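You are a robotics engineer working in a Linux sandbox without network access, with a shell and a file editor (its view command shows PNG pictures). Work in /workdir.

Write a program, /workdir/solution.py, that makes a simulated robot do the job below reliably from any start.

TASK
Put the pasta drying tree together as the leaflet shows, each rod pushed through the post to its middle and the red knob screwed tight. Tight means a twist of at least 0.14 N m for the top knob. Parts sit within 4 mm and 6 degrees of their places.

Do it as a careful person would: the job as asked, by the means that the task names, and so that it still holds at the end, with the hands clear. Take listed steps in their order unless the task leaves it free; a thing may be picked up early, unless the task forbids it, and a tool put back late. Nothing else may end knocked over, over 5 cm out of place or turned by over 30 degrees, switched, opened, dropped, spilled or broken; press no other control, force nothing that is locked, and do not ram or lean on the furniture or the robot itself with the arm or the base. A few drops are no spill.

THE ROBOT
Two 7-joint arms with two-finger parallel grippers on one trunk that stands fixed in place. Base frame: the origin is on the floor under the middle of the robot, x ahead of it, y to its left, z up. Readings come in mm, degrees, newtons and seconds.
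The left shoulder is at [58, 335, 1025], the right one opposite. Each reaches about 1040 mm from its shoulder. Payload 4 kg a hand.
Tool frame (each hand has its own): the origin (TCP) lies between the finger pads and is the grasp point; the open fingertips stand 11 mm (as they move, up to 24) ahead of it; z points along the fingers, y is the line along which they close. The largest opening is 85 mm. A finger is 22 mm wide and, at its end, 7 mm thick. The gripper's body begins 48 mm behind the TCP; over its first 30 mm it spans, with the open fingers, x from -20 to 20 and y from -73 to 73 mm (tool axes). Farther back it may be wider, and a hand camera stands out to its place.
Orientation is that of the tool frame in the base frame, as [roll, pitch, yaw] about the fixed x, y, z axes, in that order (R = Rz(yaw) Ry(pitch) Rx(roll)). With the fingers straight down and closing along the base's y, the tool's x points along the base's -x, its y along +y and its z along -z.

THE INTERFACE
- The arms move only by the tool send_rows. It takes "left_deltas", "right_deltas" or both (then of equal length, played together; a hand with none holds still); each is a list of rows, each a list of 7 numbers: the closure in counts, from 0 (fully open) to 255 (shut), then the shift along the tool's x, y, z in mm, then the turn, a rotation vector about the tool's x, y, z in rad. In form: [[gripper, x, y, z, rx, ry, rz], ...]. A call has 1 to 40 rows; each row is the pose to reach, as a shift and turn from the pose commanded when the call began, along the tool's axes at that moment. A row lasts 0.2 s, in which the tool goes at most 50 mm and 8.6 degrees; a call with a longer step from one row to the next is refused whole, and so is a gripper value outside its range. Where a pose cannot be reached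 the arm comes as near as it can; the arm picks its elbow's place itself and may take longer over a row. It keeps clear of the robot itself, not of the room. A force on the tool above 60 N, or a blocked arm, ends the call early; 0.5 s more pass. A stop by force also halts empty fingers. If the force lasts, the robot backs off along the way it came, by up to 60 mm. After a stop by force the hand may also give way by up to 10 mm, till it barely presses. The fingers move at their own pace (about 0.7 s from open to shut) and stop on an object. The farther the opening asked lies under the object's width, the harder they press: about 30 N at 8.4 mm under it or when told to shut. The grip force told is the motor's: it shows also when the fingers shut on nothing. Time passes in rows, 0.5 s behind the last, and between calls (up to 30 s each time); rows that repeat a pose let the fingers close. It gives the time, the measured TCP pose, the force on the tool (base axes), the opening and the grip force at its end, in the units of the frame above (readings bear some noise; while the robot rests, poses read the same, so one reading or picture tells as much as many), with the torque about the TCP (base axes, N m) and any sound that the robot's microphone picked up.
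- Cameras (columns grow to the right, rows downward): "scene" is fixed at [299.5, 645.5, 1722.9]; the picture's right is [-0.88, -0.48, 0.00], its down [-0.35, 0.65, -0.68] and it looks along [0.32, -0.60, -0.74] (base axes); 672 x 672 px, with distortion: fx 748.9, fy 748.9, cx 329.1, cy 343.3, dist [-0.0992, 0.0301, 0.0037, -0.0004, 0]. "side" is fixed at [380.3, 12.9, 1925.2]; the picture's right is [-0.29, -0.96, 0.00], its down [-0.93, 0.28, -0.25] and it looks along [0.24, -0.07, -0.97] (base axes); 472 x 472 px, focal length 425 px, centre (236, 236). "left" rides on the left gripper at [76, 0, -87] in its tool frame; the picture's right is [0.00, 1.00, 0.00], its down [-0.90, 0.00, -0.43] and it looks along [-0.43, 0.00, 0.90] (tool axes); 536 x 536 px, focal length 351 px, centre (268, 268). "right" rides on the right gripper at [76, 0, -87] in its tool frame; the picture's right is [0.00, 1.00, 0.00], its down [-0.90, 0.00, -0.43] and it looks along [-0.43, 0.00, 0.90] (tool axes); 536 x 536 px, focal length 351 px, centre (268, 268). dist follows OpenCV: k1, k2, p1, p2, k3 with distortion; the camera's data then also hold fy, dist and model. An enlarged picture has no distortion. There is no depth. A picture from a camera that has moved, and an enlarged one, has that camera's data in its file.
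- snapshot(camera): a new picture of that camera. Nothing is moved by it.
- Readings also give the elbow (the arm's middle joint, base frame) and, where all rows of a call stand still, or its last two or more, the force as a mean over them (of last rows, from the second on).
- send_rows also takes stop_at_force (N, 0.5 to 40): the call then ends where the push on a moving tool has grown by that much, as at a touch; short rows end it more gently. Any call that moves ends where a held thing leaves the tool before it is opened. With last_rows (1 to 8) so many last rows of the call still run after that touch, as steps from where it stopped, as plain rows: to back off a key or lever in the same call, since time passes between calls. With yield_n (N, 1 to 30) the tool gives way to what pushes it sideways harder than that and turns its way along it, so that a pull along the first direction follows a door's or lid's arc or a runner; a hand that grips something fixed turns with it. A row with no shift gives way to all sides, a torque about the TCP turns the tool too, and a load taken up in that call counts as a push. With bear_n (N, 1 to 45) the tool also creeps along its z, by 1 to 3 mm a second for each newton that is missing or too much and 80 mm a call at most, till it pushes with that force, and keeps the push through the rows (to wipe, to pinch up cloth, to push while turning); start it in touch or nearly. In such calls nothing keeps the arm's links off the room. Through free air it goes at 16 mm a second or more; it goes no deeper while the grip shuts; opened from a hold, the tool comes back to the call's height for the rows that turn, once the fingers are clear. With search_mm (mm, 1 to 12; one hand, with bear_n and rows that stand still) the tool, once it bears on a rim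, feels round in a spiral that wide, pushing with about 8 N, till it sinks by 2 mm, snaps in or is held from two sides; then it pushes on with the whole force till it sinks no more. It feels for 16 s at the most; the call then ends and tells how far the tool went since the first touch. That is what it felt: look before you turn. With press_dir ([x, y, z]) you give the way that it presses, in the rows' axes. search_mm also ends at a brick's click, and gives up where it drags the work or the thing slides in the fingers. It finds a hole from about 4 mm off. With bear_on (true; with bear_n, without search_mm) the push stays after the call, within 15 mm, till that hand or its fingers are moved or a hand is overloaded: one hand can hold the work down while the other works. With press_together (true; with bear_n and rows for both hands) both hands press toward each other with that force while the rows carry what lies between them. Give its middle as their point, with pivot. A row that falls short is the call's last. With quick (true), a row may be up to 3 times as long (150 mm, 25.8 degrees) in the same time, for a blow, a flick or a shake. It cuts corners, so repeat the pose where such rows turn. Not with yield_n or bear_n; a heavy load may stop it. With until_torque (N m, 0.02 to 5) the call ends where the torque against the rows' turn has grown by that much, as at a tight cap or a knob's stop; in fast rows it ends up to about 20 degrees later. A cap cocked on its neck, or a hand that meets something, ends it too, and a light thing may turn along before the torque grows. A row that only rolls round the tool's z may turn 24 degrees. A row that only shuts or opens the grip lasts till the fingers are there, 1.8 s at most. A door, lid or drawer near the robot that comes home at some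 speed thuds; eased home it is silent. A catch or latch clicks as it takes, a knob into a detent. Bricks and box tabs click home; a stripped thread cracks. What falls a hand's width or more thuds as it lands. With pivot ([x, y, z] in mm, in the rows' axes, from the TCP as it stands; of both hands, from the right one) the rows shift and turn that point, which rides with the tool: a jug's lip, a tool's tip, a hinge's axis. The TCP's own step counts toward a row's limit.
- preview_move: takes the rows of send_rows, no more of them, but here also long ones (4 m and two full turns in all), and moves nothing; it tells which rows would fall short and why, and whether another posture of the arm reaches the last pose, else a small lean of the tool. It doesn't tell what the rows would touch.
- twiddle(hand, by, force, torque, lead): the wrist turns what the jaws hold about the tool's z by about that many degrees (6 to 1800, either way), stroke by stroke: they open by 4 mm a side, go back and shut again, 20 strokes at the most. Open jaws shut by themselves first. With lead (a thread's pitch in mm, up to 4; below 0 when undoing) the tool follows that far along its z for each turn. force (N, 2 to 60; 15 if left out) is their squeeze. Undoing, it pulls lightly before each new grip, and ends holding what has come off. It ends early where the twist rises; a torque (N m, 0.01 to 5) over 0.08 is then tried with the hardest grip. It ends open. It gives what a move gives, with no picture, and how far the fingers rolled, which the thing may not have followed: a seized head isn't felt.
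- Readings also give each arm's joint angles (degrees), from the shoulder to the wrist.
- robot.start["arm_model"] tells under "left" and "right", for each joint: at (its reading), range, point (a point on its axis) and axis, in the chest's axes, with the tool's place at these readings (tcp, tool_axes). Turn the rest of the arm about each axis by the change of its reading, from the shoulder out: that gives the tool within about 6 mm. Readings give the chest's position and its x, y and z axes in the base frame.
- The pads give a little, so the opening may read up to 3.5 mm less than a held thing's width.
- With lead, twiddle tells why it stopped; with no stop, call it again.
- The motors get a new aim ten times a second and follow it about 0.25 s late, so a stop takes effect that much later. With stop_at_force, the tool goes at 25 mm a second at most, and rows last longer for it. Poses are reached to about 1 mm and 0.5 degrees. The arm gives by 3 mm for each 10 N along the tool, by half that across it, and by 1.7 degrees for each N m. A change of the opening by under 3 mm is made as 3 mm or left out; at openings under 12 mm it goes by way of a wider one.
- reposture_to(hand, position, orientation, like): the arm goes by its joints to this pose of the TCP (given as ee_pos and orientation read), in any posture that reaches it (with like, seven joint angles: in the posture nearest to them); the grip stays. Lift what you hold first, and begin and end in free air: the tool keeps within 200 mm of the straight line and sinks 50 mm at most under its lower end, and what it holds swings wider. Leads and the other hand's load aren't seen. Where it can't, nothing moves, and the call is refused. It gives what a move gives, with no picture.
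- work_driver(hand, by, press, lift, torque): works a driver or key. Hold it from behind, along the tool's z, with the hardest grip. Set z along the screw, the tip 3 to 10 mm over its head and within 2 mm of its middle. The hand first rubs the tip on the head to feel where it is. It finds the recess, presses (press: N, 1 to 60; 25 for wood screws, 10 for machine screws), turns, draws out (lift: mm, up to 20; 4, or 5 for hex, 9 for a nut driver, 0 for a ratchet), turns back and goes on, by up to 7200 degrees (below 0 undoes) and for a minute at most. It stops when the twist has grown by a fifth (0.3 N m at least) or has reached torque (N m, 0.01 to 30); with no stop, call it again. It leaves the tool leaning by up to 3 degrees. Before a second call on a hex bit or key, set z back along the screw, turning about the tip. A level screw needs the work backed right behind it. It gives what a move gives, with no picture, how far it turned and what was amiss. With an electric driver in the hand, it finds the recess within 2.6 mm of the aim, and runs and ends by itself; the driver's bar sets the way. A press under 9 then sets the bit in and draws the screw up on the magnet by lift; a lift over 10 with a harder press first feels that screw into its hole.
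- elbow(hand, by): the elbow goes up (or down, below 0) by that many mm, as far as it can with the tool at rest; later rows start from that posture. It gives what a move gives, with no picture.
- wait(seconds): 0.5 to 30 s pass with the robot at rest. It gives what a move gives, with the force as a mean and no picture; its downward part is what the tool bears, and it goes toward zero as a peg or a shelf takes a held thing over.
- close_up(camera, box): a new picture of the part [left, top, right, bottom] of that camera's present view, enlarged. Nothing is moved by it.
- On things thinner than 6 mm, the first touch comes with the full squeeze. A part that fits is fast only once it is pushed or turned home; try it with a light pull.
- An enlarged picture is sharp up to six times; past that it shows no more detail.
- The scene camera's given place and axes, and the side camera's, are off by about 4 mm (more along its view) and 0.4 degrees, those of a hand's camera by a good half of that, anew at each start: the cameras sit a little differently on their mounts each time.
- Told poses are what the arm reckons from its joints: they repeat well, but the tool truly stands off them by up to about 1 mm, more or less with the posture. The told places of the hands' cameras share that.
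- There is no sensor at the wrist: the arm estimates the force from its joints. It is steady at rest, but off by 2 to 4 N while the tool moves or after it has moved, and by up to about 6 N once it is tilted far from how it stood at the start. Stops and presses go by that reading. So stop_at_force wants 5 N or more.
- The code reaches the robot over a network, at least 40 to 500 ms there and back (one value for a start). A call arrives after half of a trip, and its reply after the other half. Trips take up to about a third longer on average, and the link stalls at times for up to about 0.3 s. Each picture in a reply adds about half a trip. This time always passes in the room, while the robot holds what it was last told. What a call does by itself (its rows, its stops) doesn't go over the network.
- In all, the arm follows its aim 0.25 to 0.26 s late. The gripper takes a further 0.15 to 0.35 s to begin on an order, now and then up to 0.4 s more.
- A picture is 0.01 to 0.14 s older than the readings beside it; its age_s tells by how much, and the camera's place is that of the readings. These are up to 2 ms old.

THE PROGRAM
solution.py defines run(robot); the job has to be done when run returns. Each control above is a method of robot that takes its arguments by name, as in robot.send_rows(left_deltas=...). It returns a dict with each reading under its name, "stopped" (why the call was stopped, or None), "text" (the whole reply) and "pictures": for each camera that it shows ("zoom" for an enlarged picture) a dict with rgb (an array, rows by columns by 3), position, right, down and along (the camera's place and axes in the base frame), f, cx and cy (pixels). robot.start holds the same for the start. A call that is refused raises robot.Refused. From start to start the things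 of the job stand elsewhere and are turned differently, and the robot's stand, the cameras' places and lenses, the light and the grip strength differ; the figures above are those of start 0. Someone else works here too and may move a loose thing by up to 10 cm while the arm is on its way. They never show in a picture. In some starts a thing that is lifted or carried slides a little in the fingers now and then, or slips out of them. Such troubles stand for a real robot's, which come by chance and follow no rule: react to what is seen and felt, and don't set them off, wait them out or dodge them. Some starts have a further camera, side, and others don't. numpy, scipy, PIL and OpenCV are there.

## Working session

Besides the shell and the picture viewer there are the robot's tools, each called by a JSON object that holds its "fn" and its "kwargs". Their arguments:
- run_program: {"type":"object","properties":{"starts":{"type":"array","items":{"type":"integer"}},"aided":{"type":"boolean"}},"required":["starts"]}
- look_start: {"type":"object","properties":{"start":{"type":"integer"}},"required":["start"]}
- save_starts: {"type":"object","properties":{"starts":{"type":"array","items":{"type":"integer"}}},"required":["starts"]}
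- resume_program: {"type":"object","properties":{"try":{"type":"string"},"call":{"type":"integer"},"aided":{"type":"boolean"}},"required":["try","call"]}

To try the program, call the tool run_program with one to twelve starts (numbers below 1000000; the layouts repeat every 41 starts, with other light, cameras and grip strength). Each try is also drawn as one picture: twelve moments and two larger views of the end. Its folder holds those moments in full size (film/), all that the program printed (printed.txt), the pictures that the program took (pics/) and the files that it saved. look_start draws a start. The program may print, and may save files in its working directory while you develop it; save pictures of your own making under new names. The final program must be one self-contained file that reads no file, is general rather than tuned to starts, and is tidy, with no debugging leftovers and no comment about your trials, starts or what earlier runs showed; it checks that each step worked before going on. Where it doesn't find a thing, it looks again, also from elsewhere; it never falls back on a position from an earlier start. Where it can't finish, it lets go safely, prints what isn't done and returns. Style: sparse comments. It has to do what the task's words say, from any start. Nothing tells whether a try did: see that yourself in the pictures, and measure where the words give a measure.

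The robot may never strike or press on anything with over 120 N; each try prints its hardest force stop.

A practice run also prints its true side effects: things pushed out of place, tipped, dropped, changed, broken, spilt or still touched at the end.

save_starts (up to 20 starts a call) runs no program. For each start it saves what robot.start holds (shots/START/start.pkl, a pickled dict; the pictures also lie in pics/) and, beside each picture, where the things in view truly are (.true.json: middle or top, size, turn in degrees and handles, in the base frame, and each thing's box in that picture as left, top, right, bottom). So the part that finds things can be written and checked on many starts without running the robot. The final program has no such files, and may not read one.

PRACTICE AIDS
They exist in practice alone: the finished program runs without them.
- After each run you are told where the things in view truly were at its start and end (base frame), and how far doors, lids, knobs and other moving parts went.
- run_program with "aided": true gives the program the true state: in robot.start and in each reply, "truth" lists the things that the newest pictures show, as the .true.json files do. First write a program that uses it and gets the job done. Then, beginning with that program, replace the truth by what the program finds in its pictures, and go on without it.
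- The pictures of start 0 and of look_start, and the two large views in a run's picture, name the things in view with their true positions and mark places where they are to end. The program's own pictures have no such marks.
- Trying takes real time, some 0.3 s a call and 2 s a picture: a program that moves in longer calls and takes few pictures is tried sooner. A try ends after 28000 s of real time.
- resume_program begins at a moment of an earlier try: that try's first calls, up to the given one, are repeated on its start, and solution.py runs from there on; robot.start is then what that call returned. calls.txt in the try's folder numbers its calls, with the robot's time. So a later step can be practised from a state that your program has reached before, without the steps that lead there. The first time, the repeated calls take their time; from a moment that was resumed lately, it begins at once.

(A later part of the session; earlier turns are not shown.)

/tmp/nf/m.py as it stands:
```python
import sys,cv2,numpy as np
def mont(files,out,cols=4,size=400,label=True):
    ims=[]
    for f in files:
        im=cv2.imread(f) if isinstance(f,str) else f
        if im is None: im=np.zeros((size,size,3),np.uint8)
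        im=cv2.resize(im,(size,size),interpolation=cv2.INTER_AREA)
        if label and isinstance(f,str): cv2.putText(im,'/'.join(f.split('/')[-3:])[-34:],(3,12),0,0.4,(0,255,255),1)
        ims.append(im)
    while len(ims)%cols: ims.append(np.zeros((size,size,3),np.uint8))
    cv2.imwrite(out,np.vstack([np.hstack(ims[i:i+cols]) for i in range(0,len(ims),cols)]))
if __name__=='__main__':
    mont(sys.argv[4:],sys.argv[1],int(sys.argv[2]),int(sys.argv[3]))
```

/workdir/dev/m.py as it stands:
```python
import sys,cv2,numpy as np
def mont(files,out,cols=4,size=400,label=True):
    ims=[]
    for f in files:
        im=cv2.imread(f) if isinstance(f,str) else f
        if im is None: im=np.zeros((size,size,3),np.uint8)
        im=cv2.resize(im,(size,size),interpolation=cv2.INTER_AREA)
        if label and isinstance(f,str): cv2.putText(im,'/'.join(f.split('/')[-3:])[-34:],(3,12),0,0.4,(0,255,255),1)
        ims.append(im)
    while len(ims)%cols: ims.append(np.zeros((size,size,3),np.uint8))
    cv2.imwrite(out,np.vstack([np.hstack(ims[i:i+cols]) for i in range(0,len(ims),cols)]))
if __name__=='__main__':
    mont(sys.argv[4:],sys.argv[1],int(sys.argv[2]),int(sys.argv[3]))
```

```bash
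cd /workdir && cat src/c_arm.py src/f_scene.py
```

```text
# ---------------------------------------------------------------- arms

UPPER_ARM, FOREARM, HAND = 420.8, 314.4, 309.5
LIMITS = np.array([[-170, 170], [-121, 121], [-150, 150], [10, 140], [-140, 140], [-112, 112], [-168, 168]])
SIGNS = {'left': np.array([-1, 1, 1, 1, 1, 1, 1]), 'right': np.array([1, 1, -1, 1, -1, 1, -1])}
CAMERA = pose((76, 0, -87), np.array([[0, 1, 0], [-.9026, 0, -.4305], [-.4305, 0, .9026]]).T)
WIDE = 85.0


def aim(target, course, elevation, distance, roll=0.0):
    """A tool pose whose camera looks down at a target, which shows a little above the picture's middle."""
    sight = stance(target, course, elevation)[:3, 2]
    T = stance(target - distance * sight, course, elevation + 11)
    return turned(frame(T[:3, 3], T[:3, 2], T[:3, 1]), sight, roll, T[:3, 3]) @ inv(CAMERA)


def link(a, b, radius):
    return block(frame(a, b - a), (-radius, -radius, 0), (radius, radius, np.linalg.norm(b - a)))


def hand_blocks(gap):
    tip, y, span = 24 - 13 * (gap / WIDE) ** 2, gap / 2, 62 + 13 * gap / WIDE
    boxes = [((-20, -span, -98), (20, span, -50)), ((-38, -38, -160), (38, 38, -85)),
             ((-57, -22, -120), (-35, 22, -80)), ((66, -14, -114), (97, 14, -82)),
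             ((35, -50, -160), (80, 50, -138)), ((-50, -50, -360), (50, 50, -160))]
    for s in (-1, 1):
        boxes += [((-11, s * y, tip - 12), (11, s * (y + 8), tip)),
                  ((-11, s * y, tip - 48), (11, s * (y + 14), tip - 12)),
                  ((-19, s * y, tip - 70), (19, s * (y + 32), tip - 48))]
    return [block(np.eye(4), a, b) for a, b in boxes]


def zyz(M):
    return np.stack([np.arctan2(M[:, 1, 2], M[:, 0, 2]), np.arccos(np.clip(M[:, 2, 2], -1, 1)),
                     np.arctan2(M[:, 2, 1], -M[:, 2, 0])], -1)


class Arm:
    def __init__(self, robot, name, readings):
        self.robot, self.name, self.readings = robot, name, readings
        self.side = 1 if name == 'left' else -1
        self.shoulder = np.array(readings['chest position']) + [60, 332 * self.side, 0]
        self.rest = stance([470, 470 * self.side, 1090], -15 * self.side, 55)
        self.goal, self.opening = self.pose, WIDE
        self.mount = np.eye(4)
        self.held = self.grip = self.source = self.exit = None
        self.barred = []

    def read(self, key):
        return np.array(self.readings[f'{self.name}_{key}'], float)

    @property
    def pose(self):
        return pose(self.read('ee_pos'), Rotation.from_euler('xyz', self.read('orientation'), degrees=True).as_matrix())

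    @property
    def gap(self):
        return float(self.read('finger_gap'))

    @property
    def joints(self):
        return self.read('joint angles')

    @property
    def cramped(self):
        return (np.clip(self.joints, *LIMITS.T) != self.joints).any()

    def grips(self, part):
        return -4 < self.gap - part.width < 3

    def links(self, joints):
        """For rows of joint angles, the frames at the far ends of the upper arm, the forearm and the hand."""
        angles, frames = joints * SIGNS[self.name], [np.tile(pose(self.shoulder), (len(joints), 1, 1))]
        for order, some, length in (('ZYZ', angles[:, :3], UPPER_ARM), ('Y', angles[:, 3:4], FOREARM),
                                    ('ZYZ', angles[:, 4:], HAND)):
            T = frames[-1].copy()
            T[:, :3, :3] = T[:, :3, :3] @ Rotation.from_euler(order, some, degrees=True).as_matrix()
            frames.append(T @ pose(length * UP))
        return frames[1], frames[2], frames[3] * [-1, -1, 1, 1]

    def postures(self, T):
        """Joint angles that reach T, and how comfortable each is (below 0: of no use)."""
        line = T[:3, 3] - HAND * T[:3, 2] - self.shoulder
        reach = np.linalg.norm(line)
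        bend = (reach ** 2 - UPPER_ARM ** 2 - FOREARM ** 2) / (2 * UPPER_ARM * FOREARM)
        if abs(bend) >= 1:
            return np.zeros((1, 7)), np.array([-99.0])
        axis = line / reach
        top = unit(UP - axis[2] * axis)
        swivel = np.radians(np.arange(-120, 121, 6))[:, None]
        run = (UPPER_ARM ** 2 + reach ** 2 - FOREARM ** 2) / (2 * reach)
        elbow = run * axis + np.sqrt(UPPER_ARM ** 2 - run ** 2) * (
            np.cos(swivel) * top + np.sin(swivel) * np.cross(axis, top))
        upper, fore = elbow / UPPER_ARM, (line - elbow) / FOREARM
        hinge = unit(np.cross(upper, fore))
        first = zyz(np.stack([np.cross(hinge, upper), hinge, upper], -1))
        wrist = zyz(np.stack([np.cross(hinge, fore), hinge, fore], 1) @ T[:3, :3] * [-1, -1, 1])
        joints = np.vstack([np.column_stack([first, np.full(len(first), np.arccos(bend)), w])
                            for w in (wrist, wrist * [1, -1, 1] + [np.pi, 0, np.pi])])
        joints = wrap(np.degrees(joints) * SIGNS[self.name])
        room = np.minimum(joints - LIMITS[:, 0], LIMITS[:, 1] - joints).min(1)
        return joints, np.minimum(room, np.tile(np.minimum(elbow[:, 2] + 100, elbow[:, 1] * self.side + 200), 2) / 5)

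    def comfort(self, *poses):
        return min(self.postures(T)[1].max() for T in poses)

    def ease(self, poses):
        """The postures for the first pose, and how comfortable the arm stays as it goes on through the others."""
        first, least = self.postures(poses[0])
        joints = first
        for T in poses[1:]:
            options, comfort = self.postures(T)
            nearest = np.linalg.norm(joints[:, None] - options, axis=2).argmin(1)
            joints, least = options[nearest], np.minimum(least, comfort[nearest])
        return first, least

    def shuns(self, *poses):
        """How often the hand has found no way to poses like these."""
        return sum((np.array(apart(T, barred)) < (45, 12)).all() for T in poses for barred in self.barred)

    def hand(self):
        """The hand's boxes in the tool's frame, with what it holds."""
        return hand_blocks(self.held.width) + self.held.blocks(self.grip) if self.held else hand_blocks(self.opening)

    def blocks(self):
        T = self.pose
        wrist, elbow = T[:3, 3] - HAND * T[:3, 2], self.read('elbow')
        return placed(T, hand_blocks(max(self.gap, 0))) + [link(elbow, wrist, 55), link(self.shoulder, elbow, 60)]

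    def carrying(self, T):
        """The tool pose that brings the held part to T."""
        return T @ inv(self.held.pose) @ self.goal

    def rows(self, poses):
        rows, last = [], np.zeros(3)
        for T in poses:
            twist = twist_between(self.goal, T)
            spin = np.radians(twist[3:])
            last = min(spin, spin - 2 * np.pi * unit(spin + 1e-12), key=lambda v: np.linalg.norm(v - last))
            rows.append([int(round(255 - 3 * self.opening)), *twist[:3].tolist(), *last.tolist()])
        return {self.name + '_deltas': rows}

    def note(self, reply, goal):
        self.readings.update(reply)
        self.goal = self.pose if reply['stopped'] or 'out of reach' in reply['text'] else goal
        if self.held and not self.grips(self.held):
            raise Trouble(f'the {self.held.name} slipped out of the {self.name} hand')
        if self.held:
            self.held.pose = self.pose @ self.grip
        return reply['stopped']

    def play(self, poses, **options):
        """Runs through the poses; returns why the arm was stopped, if it was."""
        for i in range(0, len(poses), 40):
            piece = poses[i:i + 40]
            stopped = self.note(self.robot.send_rows(**self.rows(piece), **options), piece[-1])
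            if stopped:
                return stopped
        return None

    def go(self, *stops, step=45.0):
        stopped = self.play(between(self.goal, stops, min(step, 35) if self.held else step, 8, ease=True))
        if stopped:
            raise Trouble(f'the {self.name} hand was stopped ({stopped})')
        if (np.array(apart(self.pose, stops[-1])) > (8, 4)).any():
            raise NoWay(f"the {self.name} hand didn't get where it was sent")

    def feel(self, stop, force, step=4.0):
        return self.play(between(self.goal, [stop], step, 2), stop_at_force=force)

    def jaws(self, opening):
        self.opening = opening
        self.play([self.goal])

    def bend(self, joints, goal=None):
        """Goes straight by the joints, in pieces along which the tool keeps near a line."""
        if not self.held and abs(self.gap - self.opening) > 5:
            self.jaws(self.opening)
        steps = np.linspace(self.joints, joints, 9)
        tools = self.links(steps)[2]
        path = tools[:, :3, 3]
        bow = np.linalg.norm(path - np.linspace(path[0], path[-1], 9), axis=1).max()
        if bow > 110 or path[:, 2].min() < path[[0, -1], 2].min() - 30 or np.ptp(steps, axis=0).max() > 90:
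            self.bend(steps[4])
            return self.bend(joints, goal)
        T = tools[-1] if goal is None else goal
        try:
            reply = self.robot.reposture_to(
                hand=self.name, position=T[:3, 3].tolist(), like=joints.tolist(),
                orientation=Rotation.from_matrix(T[:3, :3]).as_euler('xyz', degrees=True).tolist())
        except self.robot.Refused:
            raise NoWay(f"the {self.name} arm can't change its posture") from None
        if self.note(reply, T):
            raise Trouble(f'the {self.name} arm was stopped while it changed its posture')

    def follows(self, stops):
        for step, angle in ((70, 15), (140, 30), (300, 60)):
            poses = between(self.goal, stops, step, angle)
            if len(poses) <= 40:
                return 'fall short' not in self.robot.preview_move(**self.rows(poses))['text']
        return False
# ---------------------------------------------------------------- moving among the things

MARGIN, STANDOFF = 28.0, 80.0
Plan = namedtuple('Plan', 'cost arm part hold opening grip pick place lead')


def shifts(side):
    return [np.array([-back, out * side, up], float)
            for up, back, out in itertools.product((0, 50, 130, 260), (0, 110, 220), (0, 130))]


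def detours(start, goal, side):
    """Routes as lists of stops, the shortest first."""
    middle = nudged(start, twist_between(start, goal) / 2)
    routes = [(0, [goal])]
    for shift in shifts(side)[1:]:
        a, m, b = (shifted(T, shift) for T in (start, middle, goal))
        for stops in ([a, b, goal], [m, goal], [a, goal], [b, goal]):
            legs = np.diff([T[:3, 3] for T in [start] + stops], axis=0)
            routes.append((np.linalg.norm(legs, axis=1).sum() + 40 * len(stops) - shift[0], stops))
    return [stops for _, stops in sorted(routes, key=lambda route: route[0])]


def connect(start, goal, clear, tries, rng):
    """Postures that lead from one to another by clear, straight moves of the joints."""
    if clear(start, goal):
        return [goal]
    trees = [[start]], [[goal]]
    for n in range(tries):
        via = np.clip(start + rng.random() * (goal - start) + rng.normal(0, 10 + n / 6, 7), *LIMITS.T)
        if not clear(via, via):
            continue
        paths = [min(tree, key=lambda path: np.linalg.norm(path[-1] - via)) for tree in trees]
        joined = [clear(path[-1], via) for path in paths]
        if all(joined):
            rest, way = paths[0][1:] + [via] + paths[1][::-1], [start]
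            while rest:
                k = next(k for k in range(len(rest))[::-1] if not k or clear(way[-1], rest[k]))
                way, rest = way + [rest[k]], rest[k + 1:]
            return way[1:]
        for tree, path in itertools.compress(zip(trees, paths), joined):
            tree.append(path + [via])
    return []


class Scene:
    """What is known to stand where, and how the hands move and look among it."""

    def __init__(self, robot):
        self.robot = robot
        readings = dict(robot.start)
        self.arms = [Arm(robot, name, readings) for name in ('left', 'right')]
        self.foot = self.post = self.knob = None
        self.boards, self.loose, self.fitted = [], [], []
        self.table = block(pose(), (300, -1500, 0), (1600, 1500, TABLE))
        self.unseen = [block(pose(), (300, -1500, 0), (1600, 1500, TABLE + 80))]
        self.bounds = [block(pose(), (-600, -1500, 0), (1600, 1500, TABLE + 50)),
                       block(pose(), (-600, -1500, 1560), (1600, 1500, 2000)),
                       block(pose(), (-600, -1500, 0), (40, 1500, 2000))]
        self.bounds += [link(arm.shoulder * [1, 1, 0], arm.shoulder + 60 * UP, 60) for arm in self.arms]
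        self.rng = np.random.default_rng(0)
        self.tries, self.margin = 40, MARGIN

    def other(self, arm):
        return self.arms[arm is self.arms[0]]

    def parts(self):
        return [part for part in (self.foot, self.post, self.knob, *self.loose, *self.fitted) if part]

    def obstacles(self, *skip):
        return [self.table] + self.unseen + [
            box for thing in self.boards + self.parts() if thing not in skip for box in thing.blocks()]

    def around(self, arm):
        return self.obstacles(arm.held) + placed(np.eye(4), self.other(arm).blocks(), 15)

    def free(self, arm, start, stops, blocks):
        """Whether straight moves keep their distance; they may begin and end close to things."""
        poses = [start] + between(start, stops, 20, 5)
        room = clearance(poses, skin(arm.hand()), blocks)
        ramp = 3.0 * np.maximum(np.arange(len(poses)) - 2, 0)
        needed = np.minimum(self.margin, np.minimum(room[0] + ramp, max(room[-1], 4) + ramp[::-1]) - 1)
        return (room >= needed).all() and arm.comfort(*poses[:0:-3]) > -8

    def room(self, arm, hand, joints, blocks):
        """How far an arm and its load stay from things and from itself, in each posture."""
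        upper, fore, tool = arm.links(joints)
        bone = np.arange(0, -301, -20)[:, None] * UP
        return np.min([clearance(tool, hand, blocks + self.bounds),
                       clearance(inv(upper) @ tool, hand, [link(0 * UP, -UPPER_ARM * UP, 55)]),
                       clearance(upper, bone, blocks, 115.0) - 55, clearance(fore, bone, blocks, 115.0) - 55], 0)

    def portals(self, arm, T, blocks):
        """Poses in free air near T."""
        hand = skin(arm.hand())
        near = [T, along(T, -60)] + [shifted(T, shift) for shift in sorted(shifts(arm.side), key=np.linalg.norm)[1:]]
        return (P for P in near if arm.comfort(P) > 0 and clearance([P], hand, blocks + self.bounds)[0] > MARGIN)

    def glide(self, arm, goal, then):
        """Takes a hand to a goal along straight lines, if the arm can follow them."""
        blocks = self.around(arm)
        routes = (stops for stops in detours(arm.goal, goal, arm.side)
                  if arm.comfort(*stops) > 0 and self.free(arm, arm.goal, stops, blocks))
        with suppress(NoWay):
            for stops in itertools.islice(routes, 4):
                if arm.follows(stops + then):
                    arm.go(*stops)
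                    return True
        return False

    def swing(self, arm, goal, then, keep_off):
        """Takes a hand to a goal by the joints, into an easy posture."""
        blocks, hand = self.around(arm), skin(arm.hand())
        entries = (P for P in self.portals(arm, goal, blocks) if self.free(arm, P, [goal], blocks))
        for entry in itertools.islice(entries, 3):
            joints, comfort = arm.ease([entry] + between(entry, [goal] + then, 40, 10))
            room = self.room(arm, hand, joints, blocks + keep_off)
            merit = np.minimum(comfort, 25) + np.minimum(room, 50) / 2 - (
                np.abs(joints[:, [2, 4, 6]]).sum(1) + np.abs(joints - arm.joints).max(1)) / 15
            merit[(comfort <= 0) | (room < 10)] = -np.inf
            for _ in range(2):
                best = joints[merit.argmax()]
                with suppress(NoWay):
                    if merit.max() > -np.inf and self.reach(arm, best, entry) and arm.follows([goal] + then):
                        if entry is not goal:
                            arm.go(goal)
                        return True
                merit[np.abs(joints - best).max(1) < 35] = -np.inf
        return False

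    def reach(self, arm, joints, T):
        """Takes an arm out into free air and on by its joints to a posture there."""
        blocks, hand = self.around(arm), skin(arm.hand())
        exits = (P for P in self.portals(arm, arm.goal, blocks) if self.free(arm, arm.goal, [P], blocks))
        for P in itertools.islice(exits, 4):
            if P is arm.goal:
                break
            if arm.follows([P]):
                arm.go(P)
                break
        ends = np.array([arm.joints, joints])
        tight = self.room(arm, hand, ends, blocks)

        def clear(a, b):
            steps = np.linspace(a, b, int(np.abs(b - a).max() / 1.5) + 1)
            needed = np.minimum(MARGIN, (tight + np.abs(steps[:, None] - ends).max(2)).min(1) - 1)
            return all((self.room(arm, hand, steps[::k], blocks) >= needed[::k]).all() for k in (8, 1))
        way = connect(*ends, clear, self.tries, self.rng)
        for n, posture in enumerate(way, 1):
            arm.bend(posture, T if n == len(way) else None)
        return bool(way)

    def move(self, arm, goal, then=(), keep_off=(), tries=200, margin=MARGIN):
        self.tries, self.margin = tries, margin
        glide = partial(self.glide, arm, goal, list(then))
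        swing = partial(self.swing, arm, goal, list(then), list(keep_off))
        near = (np.array(apart(arm.goal, goal)) < (150, 20)).all()
        return (near or arm.held) and glide() and not arm.cramped or swing() or glide()

    def travel(self, arm, goal, *then, keep_off=()):
        """Takes a hand to a goal, in a posture from which it can go on through the further poses."""
        other, move = self.other(arm), partial(self.move, arm, goal, then, keep_off)
        if move(tries=40):
            return
        if not other.held and other.exit is None and apart(other.goal, other.rest)[0] > 5:
            self.move(other, other.rest)
        if not (move() or move(margin=MARGIN / 2)):
            arm.barred.append(goal)
            raise NoWay(f'the {arm.name} hand finds no way')

    def leave(self, arm):
        if arm.exit is not None:
            goal, arm.exit = arm.exit, None
            arm.go(goal, step=20)

    def look(self, arm, points=None, things=None):
        """A picture from a hand, enlarged to the points."""
        if points is None:
            picture = self.robot.snapshot(camera=arm.name)['pictures'][arm.name]
        else:
            lens = self.robot.start['pictures'][arm.name]
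            size = len(lens['rgb'])
            seen = apply(inv(arm.pose @ CAMERA), points)
            uv = np.clip(size / 2 + lens['f'] * seen[:, :2] / np.maximum(seen[:, 2:], 20), 0, size)
            half = np.clip(np.ptp(uv, axis=0).max() / 2 + 16, size / 12, size / 2 - 1)
            middle = np.clip((uv.min(0) + uv.max(0)) / 2, half + .5, size - half - .5)
            box = np.r_[middle - half, middle + half].tolist()
            picture = self.robot.close_up(camera=arm.name, box=box)['pictures']['zoom']
        return View(picture, arm, self.arms + (self.parts() if things is None else things))

    def watch(self, arm, points, course, elevation, distance, skip=(), keep_off=(), roll=0.0):
        """Brings a camera to where it sees the points, as nearly as it can from the given side."""
        arm.opening = WIDE
        other, hand = self.other(arm), skin(arm.hand())
        busy = placed(np.eye(4), other.blocks() + list(keep_off), 15) if other.held or keep_off else []
        screens = self.obstacles(*skip) + (other.blocks() if busy else [])
        options = []
        for aside, rise, back in itertools.product(range(-60, 61, 15), (0, -8, 12, 25), (0, 70)):
            T = aim(points.mean(0), course + aside, min(elevation + rise, 75), distance + back, roll)
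            comfort = arm.comfort(T)
            if comfort > 3 and clearance([T], hand, self.obstacles() + self.bounds[1:] + busy)[0] > MARGIN + 2:
                hidden = 1 - unhidden((T @ CAMERA)[:3, 3], points, screens).mean()
                options.append((abs(aside) + 1.5 * abs(rise) + back / 5 + 150 * hidden - min(comfort, 20), T))
        for _ in range(min(len(options), 3)):
            _, T = min(options, key=lambda option: option[0] + 100 * arm.shuns(option[1]))
            try:
                return self.travel(arm, T, keep_off=keep_off)
            except NoWay:
                continue
        raise NoWay(f'the {arm.name} camera finds no place to look from')

    def usable(self, arm, hold, opening, frames, leads, blocks, spins, slant=.55):
        """The tool poses at which an arm can have this hold on a part in one of the frames, with their costs."""
        hand, found = skin(hand_blocks(opening)), []
        for (T, lead), spin in itertools.product(zip(frames, leads), spins):
            tool = T @ gripping(hold, spin)
            if tool[2, 2] > .3 or abs(tool[2, 1]) > slant:
                continue
            path = [tool, shifted(tool, lead / 2), shifted(tool, lead), along(tool, -STANDOFF / 2),
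                    along(tool, -STANDOFF)]
            comfort = arm.comfort(*path[::2])
            if comfort > 0:
                room = clearance(path, hand, blocks, 12.0)
                if room.min() > .5:
                    cost = 40 * abs(tool[2, 1]) + 60 * arm.shuns(*path[2::2])
                    cost += max(-arm.side * tool[1, 3] - 100, 0) / 5 - min(comfort, 25) - room.min()
                    found.append((cost, inv(tool) @ T, tool, lead))
        return found

    def picks(self, arm, hold, part, blocks):
        """The ways to take a part; where it lies close to something, the jaws open less."""
        for penalty, opening in ((0, part.opening), (15, part.width + 7)):
            found = self.usable(arm, hold, opening, part.frames(), [20 * UP] * 2, blocks, part.spins)
            if found:
                return [(cost + penalty, opening, grip, tool) for cost, grip, tool, _ in found]
        return []

    def choose(self, parts, spots, leads, extra=()):
        """Which arm takes which part how, so that it can bring it to one of the spots from its lead."""
        kind, plans = type(parts[0]), []
        for rank, hold in enumerate(kind.holds):
            if plans and min(plan.cost for plan in plans) < 5 * rank - 60:
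                break
            for arm in self.arms:
                places = self.usable(arm, hold, kind.opening, spots, leads, self.obstacles(*parts) + list(extra),
                                     kind.spins)
                for part in parts if places else ():
                    picks = self.picks(arm, hold, part, self.obstacles(part) + list(extra))
                    plans += [Plan(5 * rank + a + b + np.dot(apart(pick, place), (.03, .1)),
                                   arm, part, hold, opening, grip, pick, place, lead)
                              for a, opening, grip, pick in picks for b, _, place, lead in places]
        return min(plans, key=lambda plan: plan.cost, default=None)

    def grasp(self, plan):
        """Looks at a part once more from close by, and closes the jaws on it."""
        arm, part = plan.arm, plan.part
        part.pose = before = plan.pick @ plan.grip
        arm.opening = plan.opening
        self.travel(arm, along(plan.pick, -STANDOFF), plan.pick)
        if refit([self.look(arm, part.corners())], part, 12, 4 * (part is not self.knob))[0] < .4:
            raise Trouble(f"the {part.name} isn't where it was")
        if apart(before, part.pose)[0] > 10:
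            raise Trouble(f'the {part.name} has moved')
        self.close_on(arm, part, part.pose @ inv(plan.grip), plan.hold.rise > 8)
        arm.source = part.pose

    def close_on(self, arm, part, tool, low=False):
        arm.exit = arm.goal
        arm.go(along(tool, -35))
        if arm.feel(tool, 8) or low and arm.feel(shifted(tool, -6 * UP), 6, 1):
            if apart(arm.pose, tool)[0] > 8:
                raise Trouble(f'the {arm.name} hand met something on its way to the {part.name}')
            arm.go(shifted(arm.goal, 1.5 * UP))
        opening = arm.opening
        arm.jaws(0)
        if not arm.grips(part):
            arm.jaws(opening)
            raise Trouble(f'the {arm.name} hand missed the {part.name}')
        arm.held, arm.grip = part, inv(arm.pose) @ part.pose

    def bring(self, plan):
        """Takes the part and carries it to its lead."""
        arm = plan.arm
        self.grasp(plan)
        arm.exit = None
        arm.go(shifted(arm.goal, 20 * UP), step=12)
        self.travel(arm, shifted(plan.place, plan.lead), plan.place)
        arm.exit = arm.goal

    def release(self, arm):
        part, arm.held = arm.held, None
        arm.jaws(part.opening)
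        arm.exit = along(arm.goal, -STANDOFF)
        self.leave(arm)

    def set_down(self, arm, tool):
        arm.feel(shifted(tool, -1.5 * UP), 5, 3)
        self.release(arm)
```

```bash
cd /workdir && cat dev/t_fake.py && cat dev/build.sh && cat dev/ed.py && cat src/b_parts.py
```

```text
"""Motion planning alone, with a kinematic stand-in for the robot and the true places."""
from off import *
import pickle, collections
class Fake:
    class Refused(Exception): pass
    def __init__(s, n):
        s.start = pickle.load(open(f'/workdir/shots/{n}/start.pkl', 'rb')); s.r = dict(s.start); s.t = 0; s.n = collections.Counter()
        s.arms = {k: Arm(s, k, s.r) for k in ('left', 'right')}; s.q = {k: a.joints for k, a in s.arms.items()}; s.T = {k: a.pose for k, a in s.arms.items()}
        s.worst = 99
    def out(s, k, text=''):
        T = s.T[k]; s.r.update({f'{k}_ee_pos': T[:3, 3], f'{k}_orientation': Rotation.from_matrix(T[:3, :3]).as_euler('xyz', degrees=True), f'{k}_joint angles': s.q[k],
            f'{k}_elbow': s.arms[k].links(s.q[k][None])[0][0, :3, 3], 'text': text, 'stopped': None}); return dict(s.r)
    def follow(s, kw, strict=False):
        k = 'left' if 'left_deltas' in kw else 'right'; q, T0, a = s.q[k], s.T[k], s.arms[k]; last = T0
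        for row in kw[k + '_deltas']:
            T = nudged(T0, np.r_[row[1:4], np.degrees(row[4:])])
            for P in between(last, [T], 25, 3):
                J, c = a.postures(P); i = (np.linalg.norm(J - q, axis=1) + 2 * np.maximum(10 - c, 0)).argmin()
                if c[i] < -25 or strict and np.abs(J[i] - q).max() > 60: return k, q, last, True
                q = J[i]
            last = T
        return k, q, last, False
    def preview_move(s, **kw):
        s.n['preview'] += 1; return dict(text='fall short' if s.follow(kw, True)[3] else '')
    def send_rows(s, **kw):
        k, s.q[k], s.T[k], short = s.follow(kw); s.n['rows'] += 1; rows = kw[k + '_deltas']; s.t += .7 + .2 * len(rows); s.n['short'] += short
        if short: import traceback; print('   short', k, [f.name + ':' + str(f.lineno) for f in traceback.extract_stack()[1:-2]], s.q[k].round(), s.T[k][:3, 3].round(), s.T[k][:3, 2].round(2))
        s.r[k + '_finger_gap'] = s.width if rows[-1][0] == 255 else (255 - rows[-1][0]) / 3
        return s.out(k, 'out of reach' * short)
    def reposture_to(s, hand, position, orientation, like):
        s.n['bend'] += 1; s.t += .8 + np.abs(s.q[hand] - like).max() / 20; s.q[hand] = np.array(like)
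        s.T[hand] = pose(position, Rotation.from_euler('xyz', orientation, degrees=True).as_matrix()); return s.out(hand)
def world(n, rng):
    ts = json.load(open(f'/workdir/shots/{n}/pics/000_scene.true.json'))['things']; g = lambda k: [t for t in ts if k in t['name']]
    f = g('foot')[0]; foot = Foot(pose((*f['centre'][:2], 770), turn(UP, f['yaw'] if rng is None else rng.uniform(0, 90))))
    boards = []
    for t in g('board'):
        T = pose((*t['centre'][:2], 750), turn(UP, t['yaw'] + 90)); boards.append(Board(frame(T[:3, 3], UP, np.sign(T[:3, 1] @ (T[:3, 3] - foot.middle)) * T[:3, 0])))
    if len(boards) < 2:
        far = [t for t in g('drying rod') if np.linalg.norm(np.array(t['centre']) - boards[0].middle) > 250]
        T = pose((*np.mean([t['centre'] for t in far], 0)[:2], 750), turn(UP, far[0]['yaw'] + 90)); T = frame(T[:3, 3], UP, np.sign(T[:3, 1] @ (T[:3, 3] - foot.middle)) * T[:3, 0])
        boards.append(Board(nudged(T, (0, -37.5, 0, 0, 0, 0))))
    rods = [Rod(frame(t['centre'], heading(t['yaw'] + 90))) for t in g('drying rod')]
    t = g('drilled')[0]; post = Post(along(frame(t['centre'], heading(t['yaw'] + 90)), -131))
    t = g('knob')[0]; knob = Knob(along(frame(t['centre'], turn(UP, t['yaw']) @ turn(X, t['tilt']) @ UP), -20))
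    return foot, boards, rods, post, knob
class J(Job):
    def look(s, *a, **k): return None
    def identify(s, views):
        s.post, s.knob = s.post or s.W[3], s.knob or s.W[4]; s.loose = [r for r in s.W[2] if r not in s.fitted]
        if not hasattr(s, 'kseen'):
            s.kseen = 1; place = s.knob.middle; near = s.nearer_arm(place)
            for sw in (45, -45, 0): s.watch(near, s.knob.corners(), bearing(place - near.shoulder) + sw, 38, 270, s.boards + [s.knob])
        return True
    def gauge(s, *a): pass
    def unmoved(s, *a): return True
    def notice_post(s, v): s.standing = True; s.follow_post(); s.straighten(); return True
    def measure_rods(s, arm, idx, reach=0):
        for i in idx: s.offsets[i] = 3.0 if i in s.jog else 0.0; s.jog.discard(i)
    def knob_gap(s, arm): s.knob.pose = frame(s.top() + 2 * UP, UP); s.kg = getattr(s, 'kg', 1.6) / 2; return s.kg
    def foot_turned(s, arm): return True
    def close_on(s, arm, part, *a): s.robot.width = part.width; return Job.close_on(s, arm, part, *a)
    def screw_knob(s): s.robot.width = 36; Job.screw_knob(s)
    def check_rods(s): s.jog = {0, 1, 6, 7}; Job.check_rods(s)
    def move(s, arm, *a, **k):
        t = time.process_time(); r = Job.move(s, arm, *a, **k); s.robot.n['nomove'] += not bool(r); s.robot.worst = min(s.robot.worst, (175 - np.abs(arm.joints[[0, 2, 4, 6]])).min())
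        return r
import off
off.refit = lambda *a: [1]
off.calibrate = lambda *a: None
for n in map(int, sys.argv[2:]):
    rng = np.random.default_rng([n, int(sys.argv[1])]) if int(sys.argv[1]) else None
    r = Fake(n); job = J(r); job.W = world(n, rng); job.jog = set(); t0 = time.process_time()
    off.find_foot = lambda v: job.W[0]; off.find_boards = lambda v, f: job.W[1]
    steps = [job.prepare, job.ready_knob, job.stand_post] + [partial(job.fit_rod, i) for i in range(8)] + [job.fit_knob, job.check_rods, job.clear_hands]
    notes = []
    for k, step in enumerate(steps):
        for attempt in range(3):
            try:
                if attempt: job.let_go(); job.survey()
                step(); break
            except Trouble as e: notes.append(f'{k}: {e}')
        else: notes.append('FAILED'); break
    print(n, job.foot.middle[:2], round(bearing(job.foot.pose[:3, 0]) % 90), f't {r.t:.0f} cpu {time.process_time() - t0:.0f}', dict(r.n), notes, flush=True)
#!/bin/bash
cd /workdir
python3 - "$@" <<'P'
import glob,sys
s='\n\n'.join(open(f).read() for f in sorted(glob.glob('src/[a-z]_*.py')))
for extra in sys.argv[1:]: s+=open(f'dev/{extra}.py').read()
compile(s,'solution.py','exec'); open('solution.py','w').write(s); print(len(s.split('\n')),'lines')
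P
def sub(path, old, new):
    s = open(path).read()
    assert s.count(old) == 1, (path, old[:60], s.count(old))
    open(path, 'w').write(s.replace(old, new))
def cut(path, start, end, new):
    s = open(path).read()
    assert s.count(start) == 1, (path, start, s.count(start))
    a = s.index(start); b = s.index(end, a) if end else len(s)
    open(path, 'w').write(s[:a] + new + s[b:])
A, B, C, D, E, F, G = ('/workdir/src/%s.py' % n for n in 'a_geo b_parts c_arm d_vis e_find f_scene g_job'.split())
DBG = '/workdir/dev/debug.py'
# ---------------------------------------------------------------- parts

# How a hand holds a part that stands upright: at what height, pitched how far, how deep between the pads
# and how far off the part's axis.
Hold = namedtuple('Hold', 'height pitch sink rise', defaults=(12.0, 0.0))


def gripping(hold, spin):
    return along(stance(hold.height * UP - hold.rise * heading(spin), spin, hold.pitch), -hold.sink)


def stroke(a, b, spacing=6.0, trim=2.0):
    """Rows of point and tangent along a straight edge."""
    a, b = np.array(a, float), np.array(b, float)
    length = np.linalg.norm(b - a)
    steps = np.linspace(trim, length - trim, int(length / spacing) + 2)[:, None]
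    return np.hstack([a + steps * unit(b - a), 0 * steps + unit(b - a)])


def ring(centre, u, v, radius, n=12):
    a = np.linspace(0, 2 * np.pi, n, endpoint=False)[:, None]
    return np.hstack([centre + radius * (np.cos(a) * u + np.sin(a) * v), np.cos(a) * v - np.sin(a) * u])


def box_edges(box, eye, spacings):
    corners, edges = np.array(box, float), []
    facing = np.array([eye < corners[0], eye > corners[1]])
    for k, spacing in enumerate(spacings):
        i, j = (k + 1) % 3, (k + 2) % 3
        for s, t in itertools.product((0, 1), repeat=2):
            if spacing and (facing[s, i] or facing[t, j]):
                a, b = corners.copy()
                a[i], a[j] = b[i], b[j] = corners[s, i], corners[t, j]
                edges.append(stroke(a, b, spacing))
    return np.vstack(edges)


def hole_axis(i):
    return X if i % 2 else Y


class Part:
    """A thing with a pose, boxes that enclose it, and the edges that it shows to an eye in its own frame."""
    centre, boxes, askew, riders = 0.0, [], 5.0, ()
    give = (3, .4, 3, .4, 4, .6)

    def __init__(self, T):
        self.pose = T

    @property
    def middle(self):
        return apply(self.pose, self.centre * UP)

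    @property
    def axis(self):
        return self.pose[:3, 2]

    def blocks(self, T=None):
        return [block(self.pose if T is None else T, low, high) for low, high in self.boxes]

    def corners(self, T=None):
        return apply(self.pose if T is None else T, list(itertools.product(*zip(*self.boxes[0]))))

    def frames(self):
        return [self.pose]

    def settle(self):
        """Lays a part that nearly rests on a level surface right onto it."""
        T = self.frames()[0]
        upward = max(np.vstack([T[:3, :3].T, -T[:3, :3].T]), key=lambda v: v[2])
        lean = np.degrees(np.arccos(min(upward[2], 1)))
        if lean < self.askew:
            T = turned(T, np.cross(upward, UP) + 1e-9, lean, self.middle)
            drop = min(TABLE + np.array(self.levels) - self.corners(T)[:, 2].min(), key=abs)
            self.pose = shifted(T, drop * UP) if abs(drop) < 5.5 else self.pose


class Foot(Part):
    name, play = 'foot', (2, 2, .3, 0, 0, 1)
    boxes = [((-FOOT_HALF, -FOOT_HALF, -FOOT_HEIGHT), (FOOT_HALF, FOOT_HALF, 0))]

    def outline(self, eye):
        return box_edges(self.boxes[0], eye, (6, 6, 6))


class Board(Part):
    boxes = [(-np.r_[BOARD_HALF, BOARD_HEIGHT], np.r_[BOARD_HALF, 0])]
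    boxes += [((x - 7, -48, 0), (x + 7, 122, 20)) for x in (-80, 80)]

    def outline(self, eye):
        return box_edges(self.boxes[0], eye, (10, 10, 0))


class Post(Part):
    name, centre, width, opening, levels = 'post', POST_LENGTH / 2, 2 * POST_HALF, 58.0, (0, BOARD_HEIGHT)
    boxes = [((-POST_HALF, -POST_HALF, 0), (POST_HALF, POST_HALF, POST_LENGTH)),
             ((-4, -4, POST_LENGTH), (4, 4, POST_LENGTH + STUD))]
    play = (2, 2, .5, .4, .4, 1)
    spins = (0, 90, 180, 270)
    slips = (0, 12, 1.5), (2, 18, 1.5), (4, 14, .7)
    holds = [Hold(115, 0), Hold(100, 0), Hold(125, -8), Hold(150, -15), Hold(125, 20), Hold(140, 40),
             Hold(150, 140), Hold(150, 160), Hold(170, 180), Hold(110, -40), Hold(110, -25), Hold(110, 205)]
    holds += [Hold(height, pitch, 19) for height, pitch in ((115, 0), (75, 0), (170, 0), (210, 0), (40, 0), (235, 0))]

    def outline(self, eye):
        edges = [box_edges(self.boxes[0], eye, (3, 3, 6))]
        for i, height in enumerate(HOLES):
            out = hole_axis(i) * np.sign(eye @ hole_axis(i))
            centre = (POST_HALF - 1) * out + height * UP
            if unit(eye - centre) @ out > .4:
                edges.append(ring(centre, UP, np.cross(out, UP), 5.5))
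        # From above, the knob can hide the post; its top rods still show where it is.
        for i in range(8 - len(self.riders), 8) if eye[2] - POST_LENGTH > np.linalg.norm(eye[:2]) else ():
            across = ROD_RADIUS * unit(np.cross(eye - HOLES[i] * UP, hole_axis(i)))
            edges += [stroke(*(HOLES[i] * UP + s * across + t * reach * hole_axis(i) for reach in (20, 60)), 3)
                      for s, t in itertools.product((-1, 1), repeat=2)]
        return np.vstack(edges)


class Rod(Part):
    name, width, opening, askew = 'rod', 2 * ROD_RADIUS, 28.0, 1.5
    levels = (0, BOARD_HEIGHT, BOARD_HEIGHT + CRADLE_HEIGHT)
    boxes = [((-ROD_RADIUS, -ROD_RADIUS, -ROD_HALF), (ROD_RADIUS, ROD_RADIUS, ROD_HALF))]
    spins = (0, -15, 15, -30, 30)
    slips = (0, 12, 1), (4, 20, .4)
    holds = [Hold(height, pitch, 12, rise) for rise in (0, 7, 13) for height, pitch in (
        (-45, -50), (-45, -38), (-65, -50), (-65, -38), (-45, -24), (-72, -24), (-100, -50), (-100, -38))]
    holds += [Hold(height, 0, 12, 8.5) for height in (-45, 0, -85, -120)]
    pushes = [Hold(height, -50) for height in (-45, -80, -115, 70, 10)]
    pushes += [Hold(-127, pitch) for pitch in (-78, -65, -55)] + [Hold(-110, pitch) for pitch in (-30, 0)]

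    def frames(self):
        return [frame(self.middle, s * self.axis) for s in (1, -1)]

    def outline(self, eye):
        toward = unit(eye * [1, 1, 0])
        across = np.cross(UP, toward)
        edges = [stroke(s * ROD_RADIUS * across - ROD_HALF * UP, s * ROD_RADIUS * across + ROD_HALF * UP, 6, 5)
                 for s in (-1, 1)]
        for s in (-1, 1):
            rims = [s * ROD_HALF * UP + t * 3 * toward for t in (-1, 1)]
            rims += [s * (ROD_HALF - 3) * UP + t * ROD_RADIUS * toward for t in (-1, 1)]
            rim = max(rims, key=lambda p: s * (p[2] - eye[2]) / (np.linalg.norm(eye[:2]) - p @ toward))
            edges.append(stroke(rim - 1.5 * across, rim + 1.5 * across, .5, 0))
        return np.vstack(edges)


class Knob(Part):
    name, centre, width, opening, askew = 'knob', 22.0, 2 * KNOB_RADIUS, 52.0, 8.0
    levels = (0, BOARD_HEIGHT, FOOT_HEIGHT)
    boxes = [((-KNOB_RADIUS, -KNOB_RADIUS, 0), (KNOB_RADIUS, KNOB_RADIUS, KNOB_HEIGHT))]
    give = (3, .4, 3, 2, 4, .6)
    spins = range(0, 360, 15)
    slips = (0, 12, 1.5), (2, 18, 1.5), (4, 36, 4)
    holds = [Hold(KNOB_WAIST, pitch) for pitch in (55, 45, 35, 65, 25, 15, 5, 125, 135, 145, 115, 155, 165, 175)]
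    holds += [Hold(KNOB_WAIST - 3, pitch) for pitch in (210, 220, 235, -30, -40, -55, -15, 195)]
    rims = [np.vstack([ring(z * UP, X, Y, radius, 36)[:, :3] for z, radius in profile])
            for profile in (KNOB_NECK, KNOB_HEAD)]

    def frames(self):
        return [frame(self.pose[:3, 3], self.axis)]

    def outline(self, eye):
        lens = inv(frame(eye, KNOB_WAIST * UP - eye))

        def drawn(points):
            p = apply(lens, points)
            return (p[:, :2] / p[:, 2:] * np.linalg.norm(eye)).astype(np.float32)
        hulls = [rims[cv2.convexHull(drawn(rims), returnPoints=False)[:, 0]] for rims in self.rims]
        edges = []
        for hull, other in (hulls, hulls[::-1]):
            loop = np.vstack([hull, hull[:1]])
            run = np.r_[0, np.cumsum(np.linalg.norm(np.diff(drawn(loop), axis=0), axis=1) + 1e-6)]
            at = np.arange(0, run[-1], 1.5)
            k = np.searchsorted(run, at, 'right') - 1
            way = loop[k + 1] - loop[k]
            points = loop[k] + way * ((at - run[k]) / np.diff(run)[k])[:, None]
            border = drawn(other)
            clear = [cv2.pointPolygonTest(border, p.tolist(), True) < -1 for p in drawn(points)]
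            edges.append(np.hstack([points, unit(way + 1e-9)])[clear])
        return np.vstack(edges)
```

```bash
cd /workdir && ls runs | tail -20 && cat runs/035_start21/printed.txt && sed -n 425,470p runs/035_start21/calls.txt | cut -c1-220
```

```text
030_start59
030_start60
031_start48
031_start57
032_start57
032_start82
032_start83
032_start86
033_start84
033_start85
033_start87
033_start88
034_start87
034_start89
034_start90
034_start91
035_start20
035_start21
035_start22
035_start23
get the knob ready: the knob slipped out of the right hand
fit rod 4: the rod isn't where it should be
screw the knob on: the right hand finds no way
screw the knob on: the right hand finds no way
screw the knob on: the right hand finds no way
screw the knob on: the right hand finds no way
screw the knob on: the right hand finds no way
screw the knob on: the right hand finds no way
screw the knob on: the right hand finds no way
Not done: screw the knob on, check the rods, clear the hands
425 735.5 s send_rows
426 738.5 s reposture_to
427 740.6 s reposture_to
428 744.6 s reposture_to
429 747.1 s reposture_to
430 747.2 s preview_move
431 747.3 s close_up
432 747.4 s close_up
433 749.5 s send_rows
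434 749.6 s close_up
435 749.7 s close_up
436 750.9 s send_rows
437 753.9 s send_rows
438 755.5 s send_rows
439 757.5 s send_rows
440 757.6 s close_up
441 761.2 s reposture_to
442 764.1 s reposture_to
443 767.8 s reposture_to
444 767.9 s preview_move
445 768.0 s close_up
446 770.9 s reposture_to
447 773.4 s reposture_to
448 777.8 s reposture_to
449 777.9 s preview_move
450 783.1 s reposture_to
451 783.2 s preview_move
452 783.3 s snapshot
453 786.3 s reposture_to
454 789.2 s reposture_to
455 789.3 s preview_move
456 789.4 s snapshot
457 791.2 s send_rows
458 792.6 s reposture_to
459 797.1 s reposture_to
460 799.6 s reposture_to
461 802.2 s reposture_to
462 802.3 s preview_move
463 802.4 s snapshot
464 805.5 s reposture_to
465 808.5 s reposture_to
466 808.6 s preview_move
467 808.7 s snapshot
468 813.5 s reposture_to
469 813.6 s preview_move
470 813.7 s close_up
```

{"fn": "save_starts", "kwargs": {"starts": [20,21,22,23]}}

```text
shots/20: start.pkl, pics/000_scene.true.json, pics/000_right.true.json, pics/000_left.true.json, pics/000_side.true.json
shots/21: start.pkl, pics/000_scene.true.json, pics/000_right.true.json, pics/000_left.true.json, pics/000_side.true.json
shots/22: start.pkl, pics/000_scene.true.json, pics/000_right.true.json, pics/000_left.true.json, pics/000_side.true.json
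shots/23: start.pkl, pics/000_scene.true.json, pics/000_right.true.json, pics/000_left.true.json, pics/000_side.true.json
```

```bash
cd /workdir/dev && cat off.py && nproc && (for n in 20 21 22 23; do python3 t_fake.py 0 $n & done; wait)
```

```text
import json,glob,os,sys,time
for f in sorted(glob.glob('/workdir/src/[a-z]_*.py')): exec(compile(open(f).read(),f,'exec'))
from m import mont
np.set_printoptions(precision=2,suppress=True,linewidth=170)
class FA:
    def __init__(s,name): s.name=name; s.mount=np.eye(4); s.pose=np.eye(4)
    def blocks(s): return placed(s.pose,hand_blocks(85))
def pic(path):
    c=json.load(open(path[:-4]+'.json')); c={k:(np.array(v) if isinstance(v,list) else v) for k,v in c.items()}
    c['rgb']=cv2.imread(path)[...,::-1].copy(); return c
def views(run):
    log=json.load(open(run+'/log.json')); P=[pic(p) for p in sorted(glob.glob(run+'/pics/*.png')) if '/000_' not in p]
    arms={n:FA(n) for n in('left','right')}; out=[]; T=[]
    for e in log:
        p=min(P,key=lambda p:np.abs(p['position']-e['pos']).sum()+abs(p['f']-e['f'])); a=arms[e['arm']]; a.pose=np.array(e['pose'])
        v=View(p,a,[a]); v.tag=e['tag']; out.append(v)
        for t in e['truth']:
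            if not any(u['name']==t['name'] and u['centre']==t['centre'] for u in T): T.append(t)
    return out,T
def draw(v,parts,k=1):
    im=cv2.resize(v.rgb[...,::-1].astype(np.uint8),None,fx=k,fy=k,interpolation=cv2.INTER_CUBIC)
    for part in parts:
        if part is None: continue
        p,n=v.edges(part,part.pose)
        for u in v.project(apply(part.pose,p)): cv2.circle(im,tuple((((u+.5)*k-.5)*16).astype(int).tolist()),12,(0,255,0),-1,cv2.LINE_AA,4)
    return im
2
23 [675.  48.] 30 t 608 cpu 11 {'bend': 95, 'preview': 61, 'nomove': 1, 'rows': 149, 'short': 0} []
20 [630.  12.] 50 t 603 cpu 13 {'bend': 94, 'preview': 60, 'nomove': 2, 'rows': 143, 'short': 0} []
21 [748.  -6.] 72 t 636 cpu 25 {'bend': 102, 'preview': 75, 'nomove': 2, 'rows': 160, 'short': 0} []Traceback (most recent call last):
  File "/workdir/dev/t_fake.py", line 73, in <module>
    r = Fake(n); job = J(r); job.W = world(n, rng); job.jog = set(); t0 = time.process_time()
                                     ~~~~~^^^^^^^^
  File "/workdir/dev/t_fake.py", line 40, in world
    far = [t for t in g('drying rod') if np.linalg.norm(np.array(t['centre']) - boards[0].middle) > 250]
                                                                                ~~~~~~^^^
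IndexError: list index out of range
```

```bash
cd /workdir && cat src/a_geo.py
```

```text
"""Puts the pasta drying tree together: post into the foot, eight rods from the bottom up, knob on top."""
import itertools
import warnings
from collections import namedtuple
from contextlib import suppress
from functools import partial

import cv2
import numpy as np
from scipy.spatial.transform import Rotation

warnings.filterwarnings('ignore', 'Gimbal lock')

X, Y, UP = np.eye(3)

# Sizes in mm. A part's frame has z along its axis: the foot's and a board's lie in their top faces,
# the post's and the knob's in their lower ends, a rod's in its middle.
TABLE = 740.0
BOARD_HALF, BOARD_HEIGHT, CRADLE_HEIGHT = (150.0, 130.0), 10.0, 14.0
FOOT_HALF, FOOT_HEIGHT, SOCKET_DEPTH = 80.0, 30.0, 24.0
POST_HALF, POST_LENGTH, STUD = 16.0, 250.0, 12.0
HOLES = [85.0 + 20 * i for i in range(8)]
ROD_HALF, ROD_RADIUS = 140.0, 5.0
KNOB_RADIUS, KNOB_WAIST, KNOB_HEIGHT, THREAD = 18.0, 24.0, 40.0, 1.25
KNOB_NECK = [(0, 12), (14.3, 12)]
KNOB_HEAD = [(14.3, 12), (19, 17.4), (30, 18), (37, 14.2), (40, 7)]


class Trouble(Exception):
    """A step didn't work out."""


class NoWay(Trouble):
    """A hand can't get to a pose."""


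class Missing(Trouble):
    """A part isn't where it was looked for."""


# ---------------------------------------------------------------- geometry

def unit(v):
    v = np.asarray(v, float)
    return v / np.linalg.norm(v, axis=-1, keepdims=True)


def heading(angle):
    return np.array([np.cos(np.radians(angle)), np.sin(np.radians(angle)), 0.0])


def bearing(v):
    return np.degrees(np.arctan2(v[1], v[0]))


def wrap(angle, period=360):
    return (angle + period / 2) % period - period / 2


def turn(axis, angle):
    return Rotation.from_rotvec(unit(axis) * np.radians(angle)).as_matrix()


def pose(place=(0, 0, 0), axes=np.eye(3)):
    T = np.eye(4)
    T[:3, :3], T[:3, 3] = axes, place
    return T


def frame(place, z, x=(.001, 0, -1)):
    z = unit(z)
    x = unit(x - np.dot(x, z) * z)
    return pose(place, np.column_stack([x, np.cross(z, x), z]))


def stance(place, course, pitch):
    """A tool pose that points along a course, pitched down, with the camera on top."""
    c, s = np.cos(np.radians(pitch)), np.sin(np.radians(pitch))
    return frame(place, c * heading(course) - s * UP, s * heading(course) + c * UP)


def inv(T):
    return np.linalg.inv(T)


def apply(T, points):
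    return np.asarray(points, float) @ T[:3, :3].T + T[:3, 3]


def shifted(T, shift):
    return pose(T[:3, 3] + shift, T[:3, :3])


def along(T, distance):
    return shifted(T, distance * T[:3, 2])


def turned(T, axis, angle, pivot):
    R = turn(axis, angle)
    return pose(pivot - R @ pivot, R) @ T


def nudged(T, twist):
    """T moved by a shift (mm) and a turn (degrees) in its own axes."""
    return T @ pose(twist[:3], Rotation.from_rotvec(np.radians(twist[3:6])).as_matrix())


def twist_between(A, B):
    D = inv(A) @ B
    return np.r_[D[:3, 3], np.degrees(Rotation.from_matrix(D[:3, :3]).as_rotvec())]


def apart(A, B):
    twist = twist_between(A, B)
    return np.linalg.norm(twist[:3]), np.linalg.norm(twist[3:])


def tilt(T):
    return np.degrees(np.arccos(np.clip(T[2, 2], -1, 1)))


def squared_up(T, like):
    """The quarter turn of an upright frame that comes nearest to another frame."""
    course = bearing(like[:3, 0])
    return pose(T[:3, 3], turn(UP, course + wrap(bearing(T[:3, 0]) - course, 90)))


def between(start, stops, step, angle, ease=False):
    poses = []
    for stop in stops:
        far, wide = apart(start, stop)
        n = max(1, int(np.ceil(max(far / step, wide / angle) * (1.6 if ease else 1))))
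        shares = np.arange(1, n + 1) / n
        twist = twist_between(start, stop)
        poses += [nudged(start, twist * share) for share in ((1 - np.cos(np.pi * shares)) / 2 if ease else shares)]
        start = stop
    return poses


def block(T, low, high):
    low, high = np.array(low, float), np.array(high, float)
    return T @ pose((low + high) / 2), np.abs(high - low) / 2


def placed(T, blocks, growth=0.0):
    return [(T @ B, half + growth) for B, half in blocks]


def skin(blocks, spacing=9.0):
    """Points on the edges and faces of boxes; coarser on big ones."""
    points = []
    for T, half in blocks:
        pitch = max(spacing, half.min() / 2)
        grid = np.array(list(itertools.product(*[np.linspace(-h, h, int(2 * h / pitch) + 2) for h in half])))
        points.append(apply(T, grid[(np.abs(grid) > half - 1e-6).any(1)]))
    return np.vstack(points)


def clearance(poses, points, blocks, most=60.0):
    """For each pose, the least distance from the points that ride on it to any of the boxes."""
    centre = (points.min(0) + points.max(0)) / 2
    radius = np.linalg.norm(points - centre, axis=1).max()
    least = np.full(len(poses), most)
    for T, half in blocks:
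        local = inv(T) @ np.asarray(poses)
        near = np.linalg.norm(np.maximum(np.abs(local[:, :3, :3] @ centre + local[:, :3, 3]) - half, 0), axis=1)
        near = near < radius + least
        if near.any():
            gaps = np.abs(local[near, :3, :3] @ points.T + local[near, :3, 3:]) - half[:, None]
            least[near] = np.minimum(least[near], gaps.max(1).min(1))
    return least


def unhidden(eye, points, blocks):
    free = np.ones(len(points), bool)
    for T, half in blocks:
        start = apply(inv(T), eye)
        if (np.abs(start) > half + 3).any():
            way = apply(inv(T), points) - start + 1e-9
            a, b = (-half - 1 - start) / way, (half + 1 - start) / way
            enter, leave = np.minimum(a, b).max(1), np.maximum(a, b).min(1)
            free &= ~((enter < leave) & (enter > 0) & (enter < 1))
    return free
```

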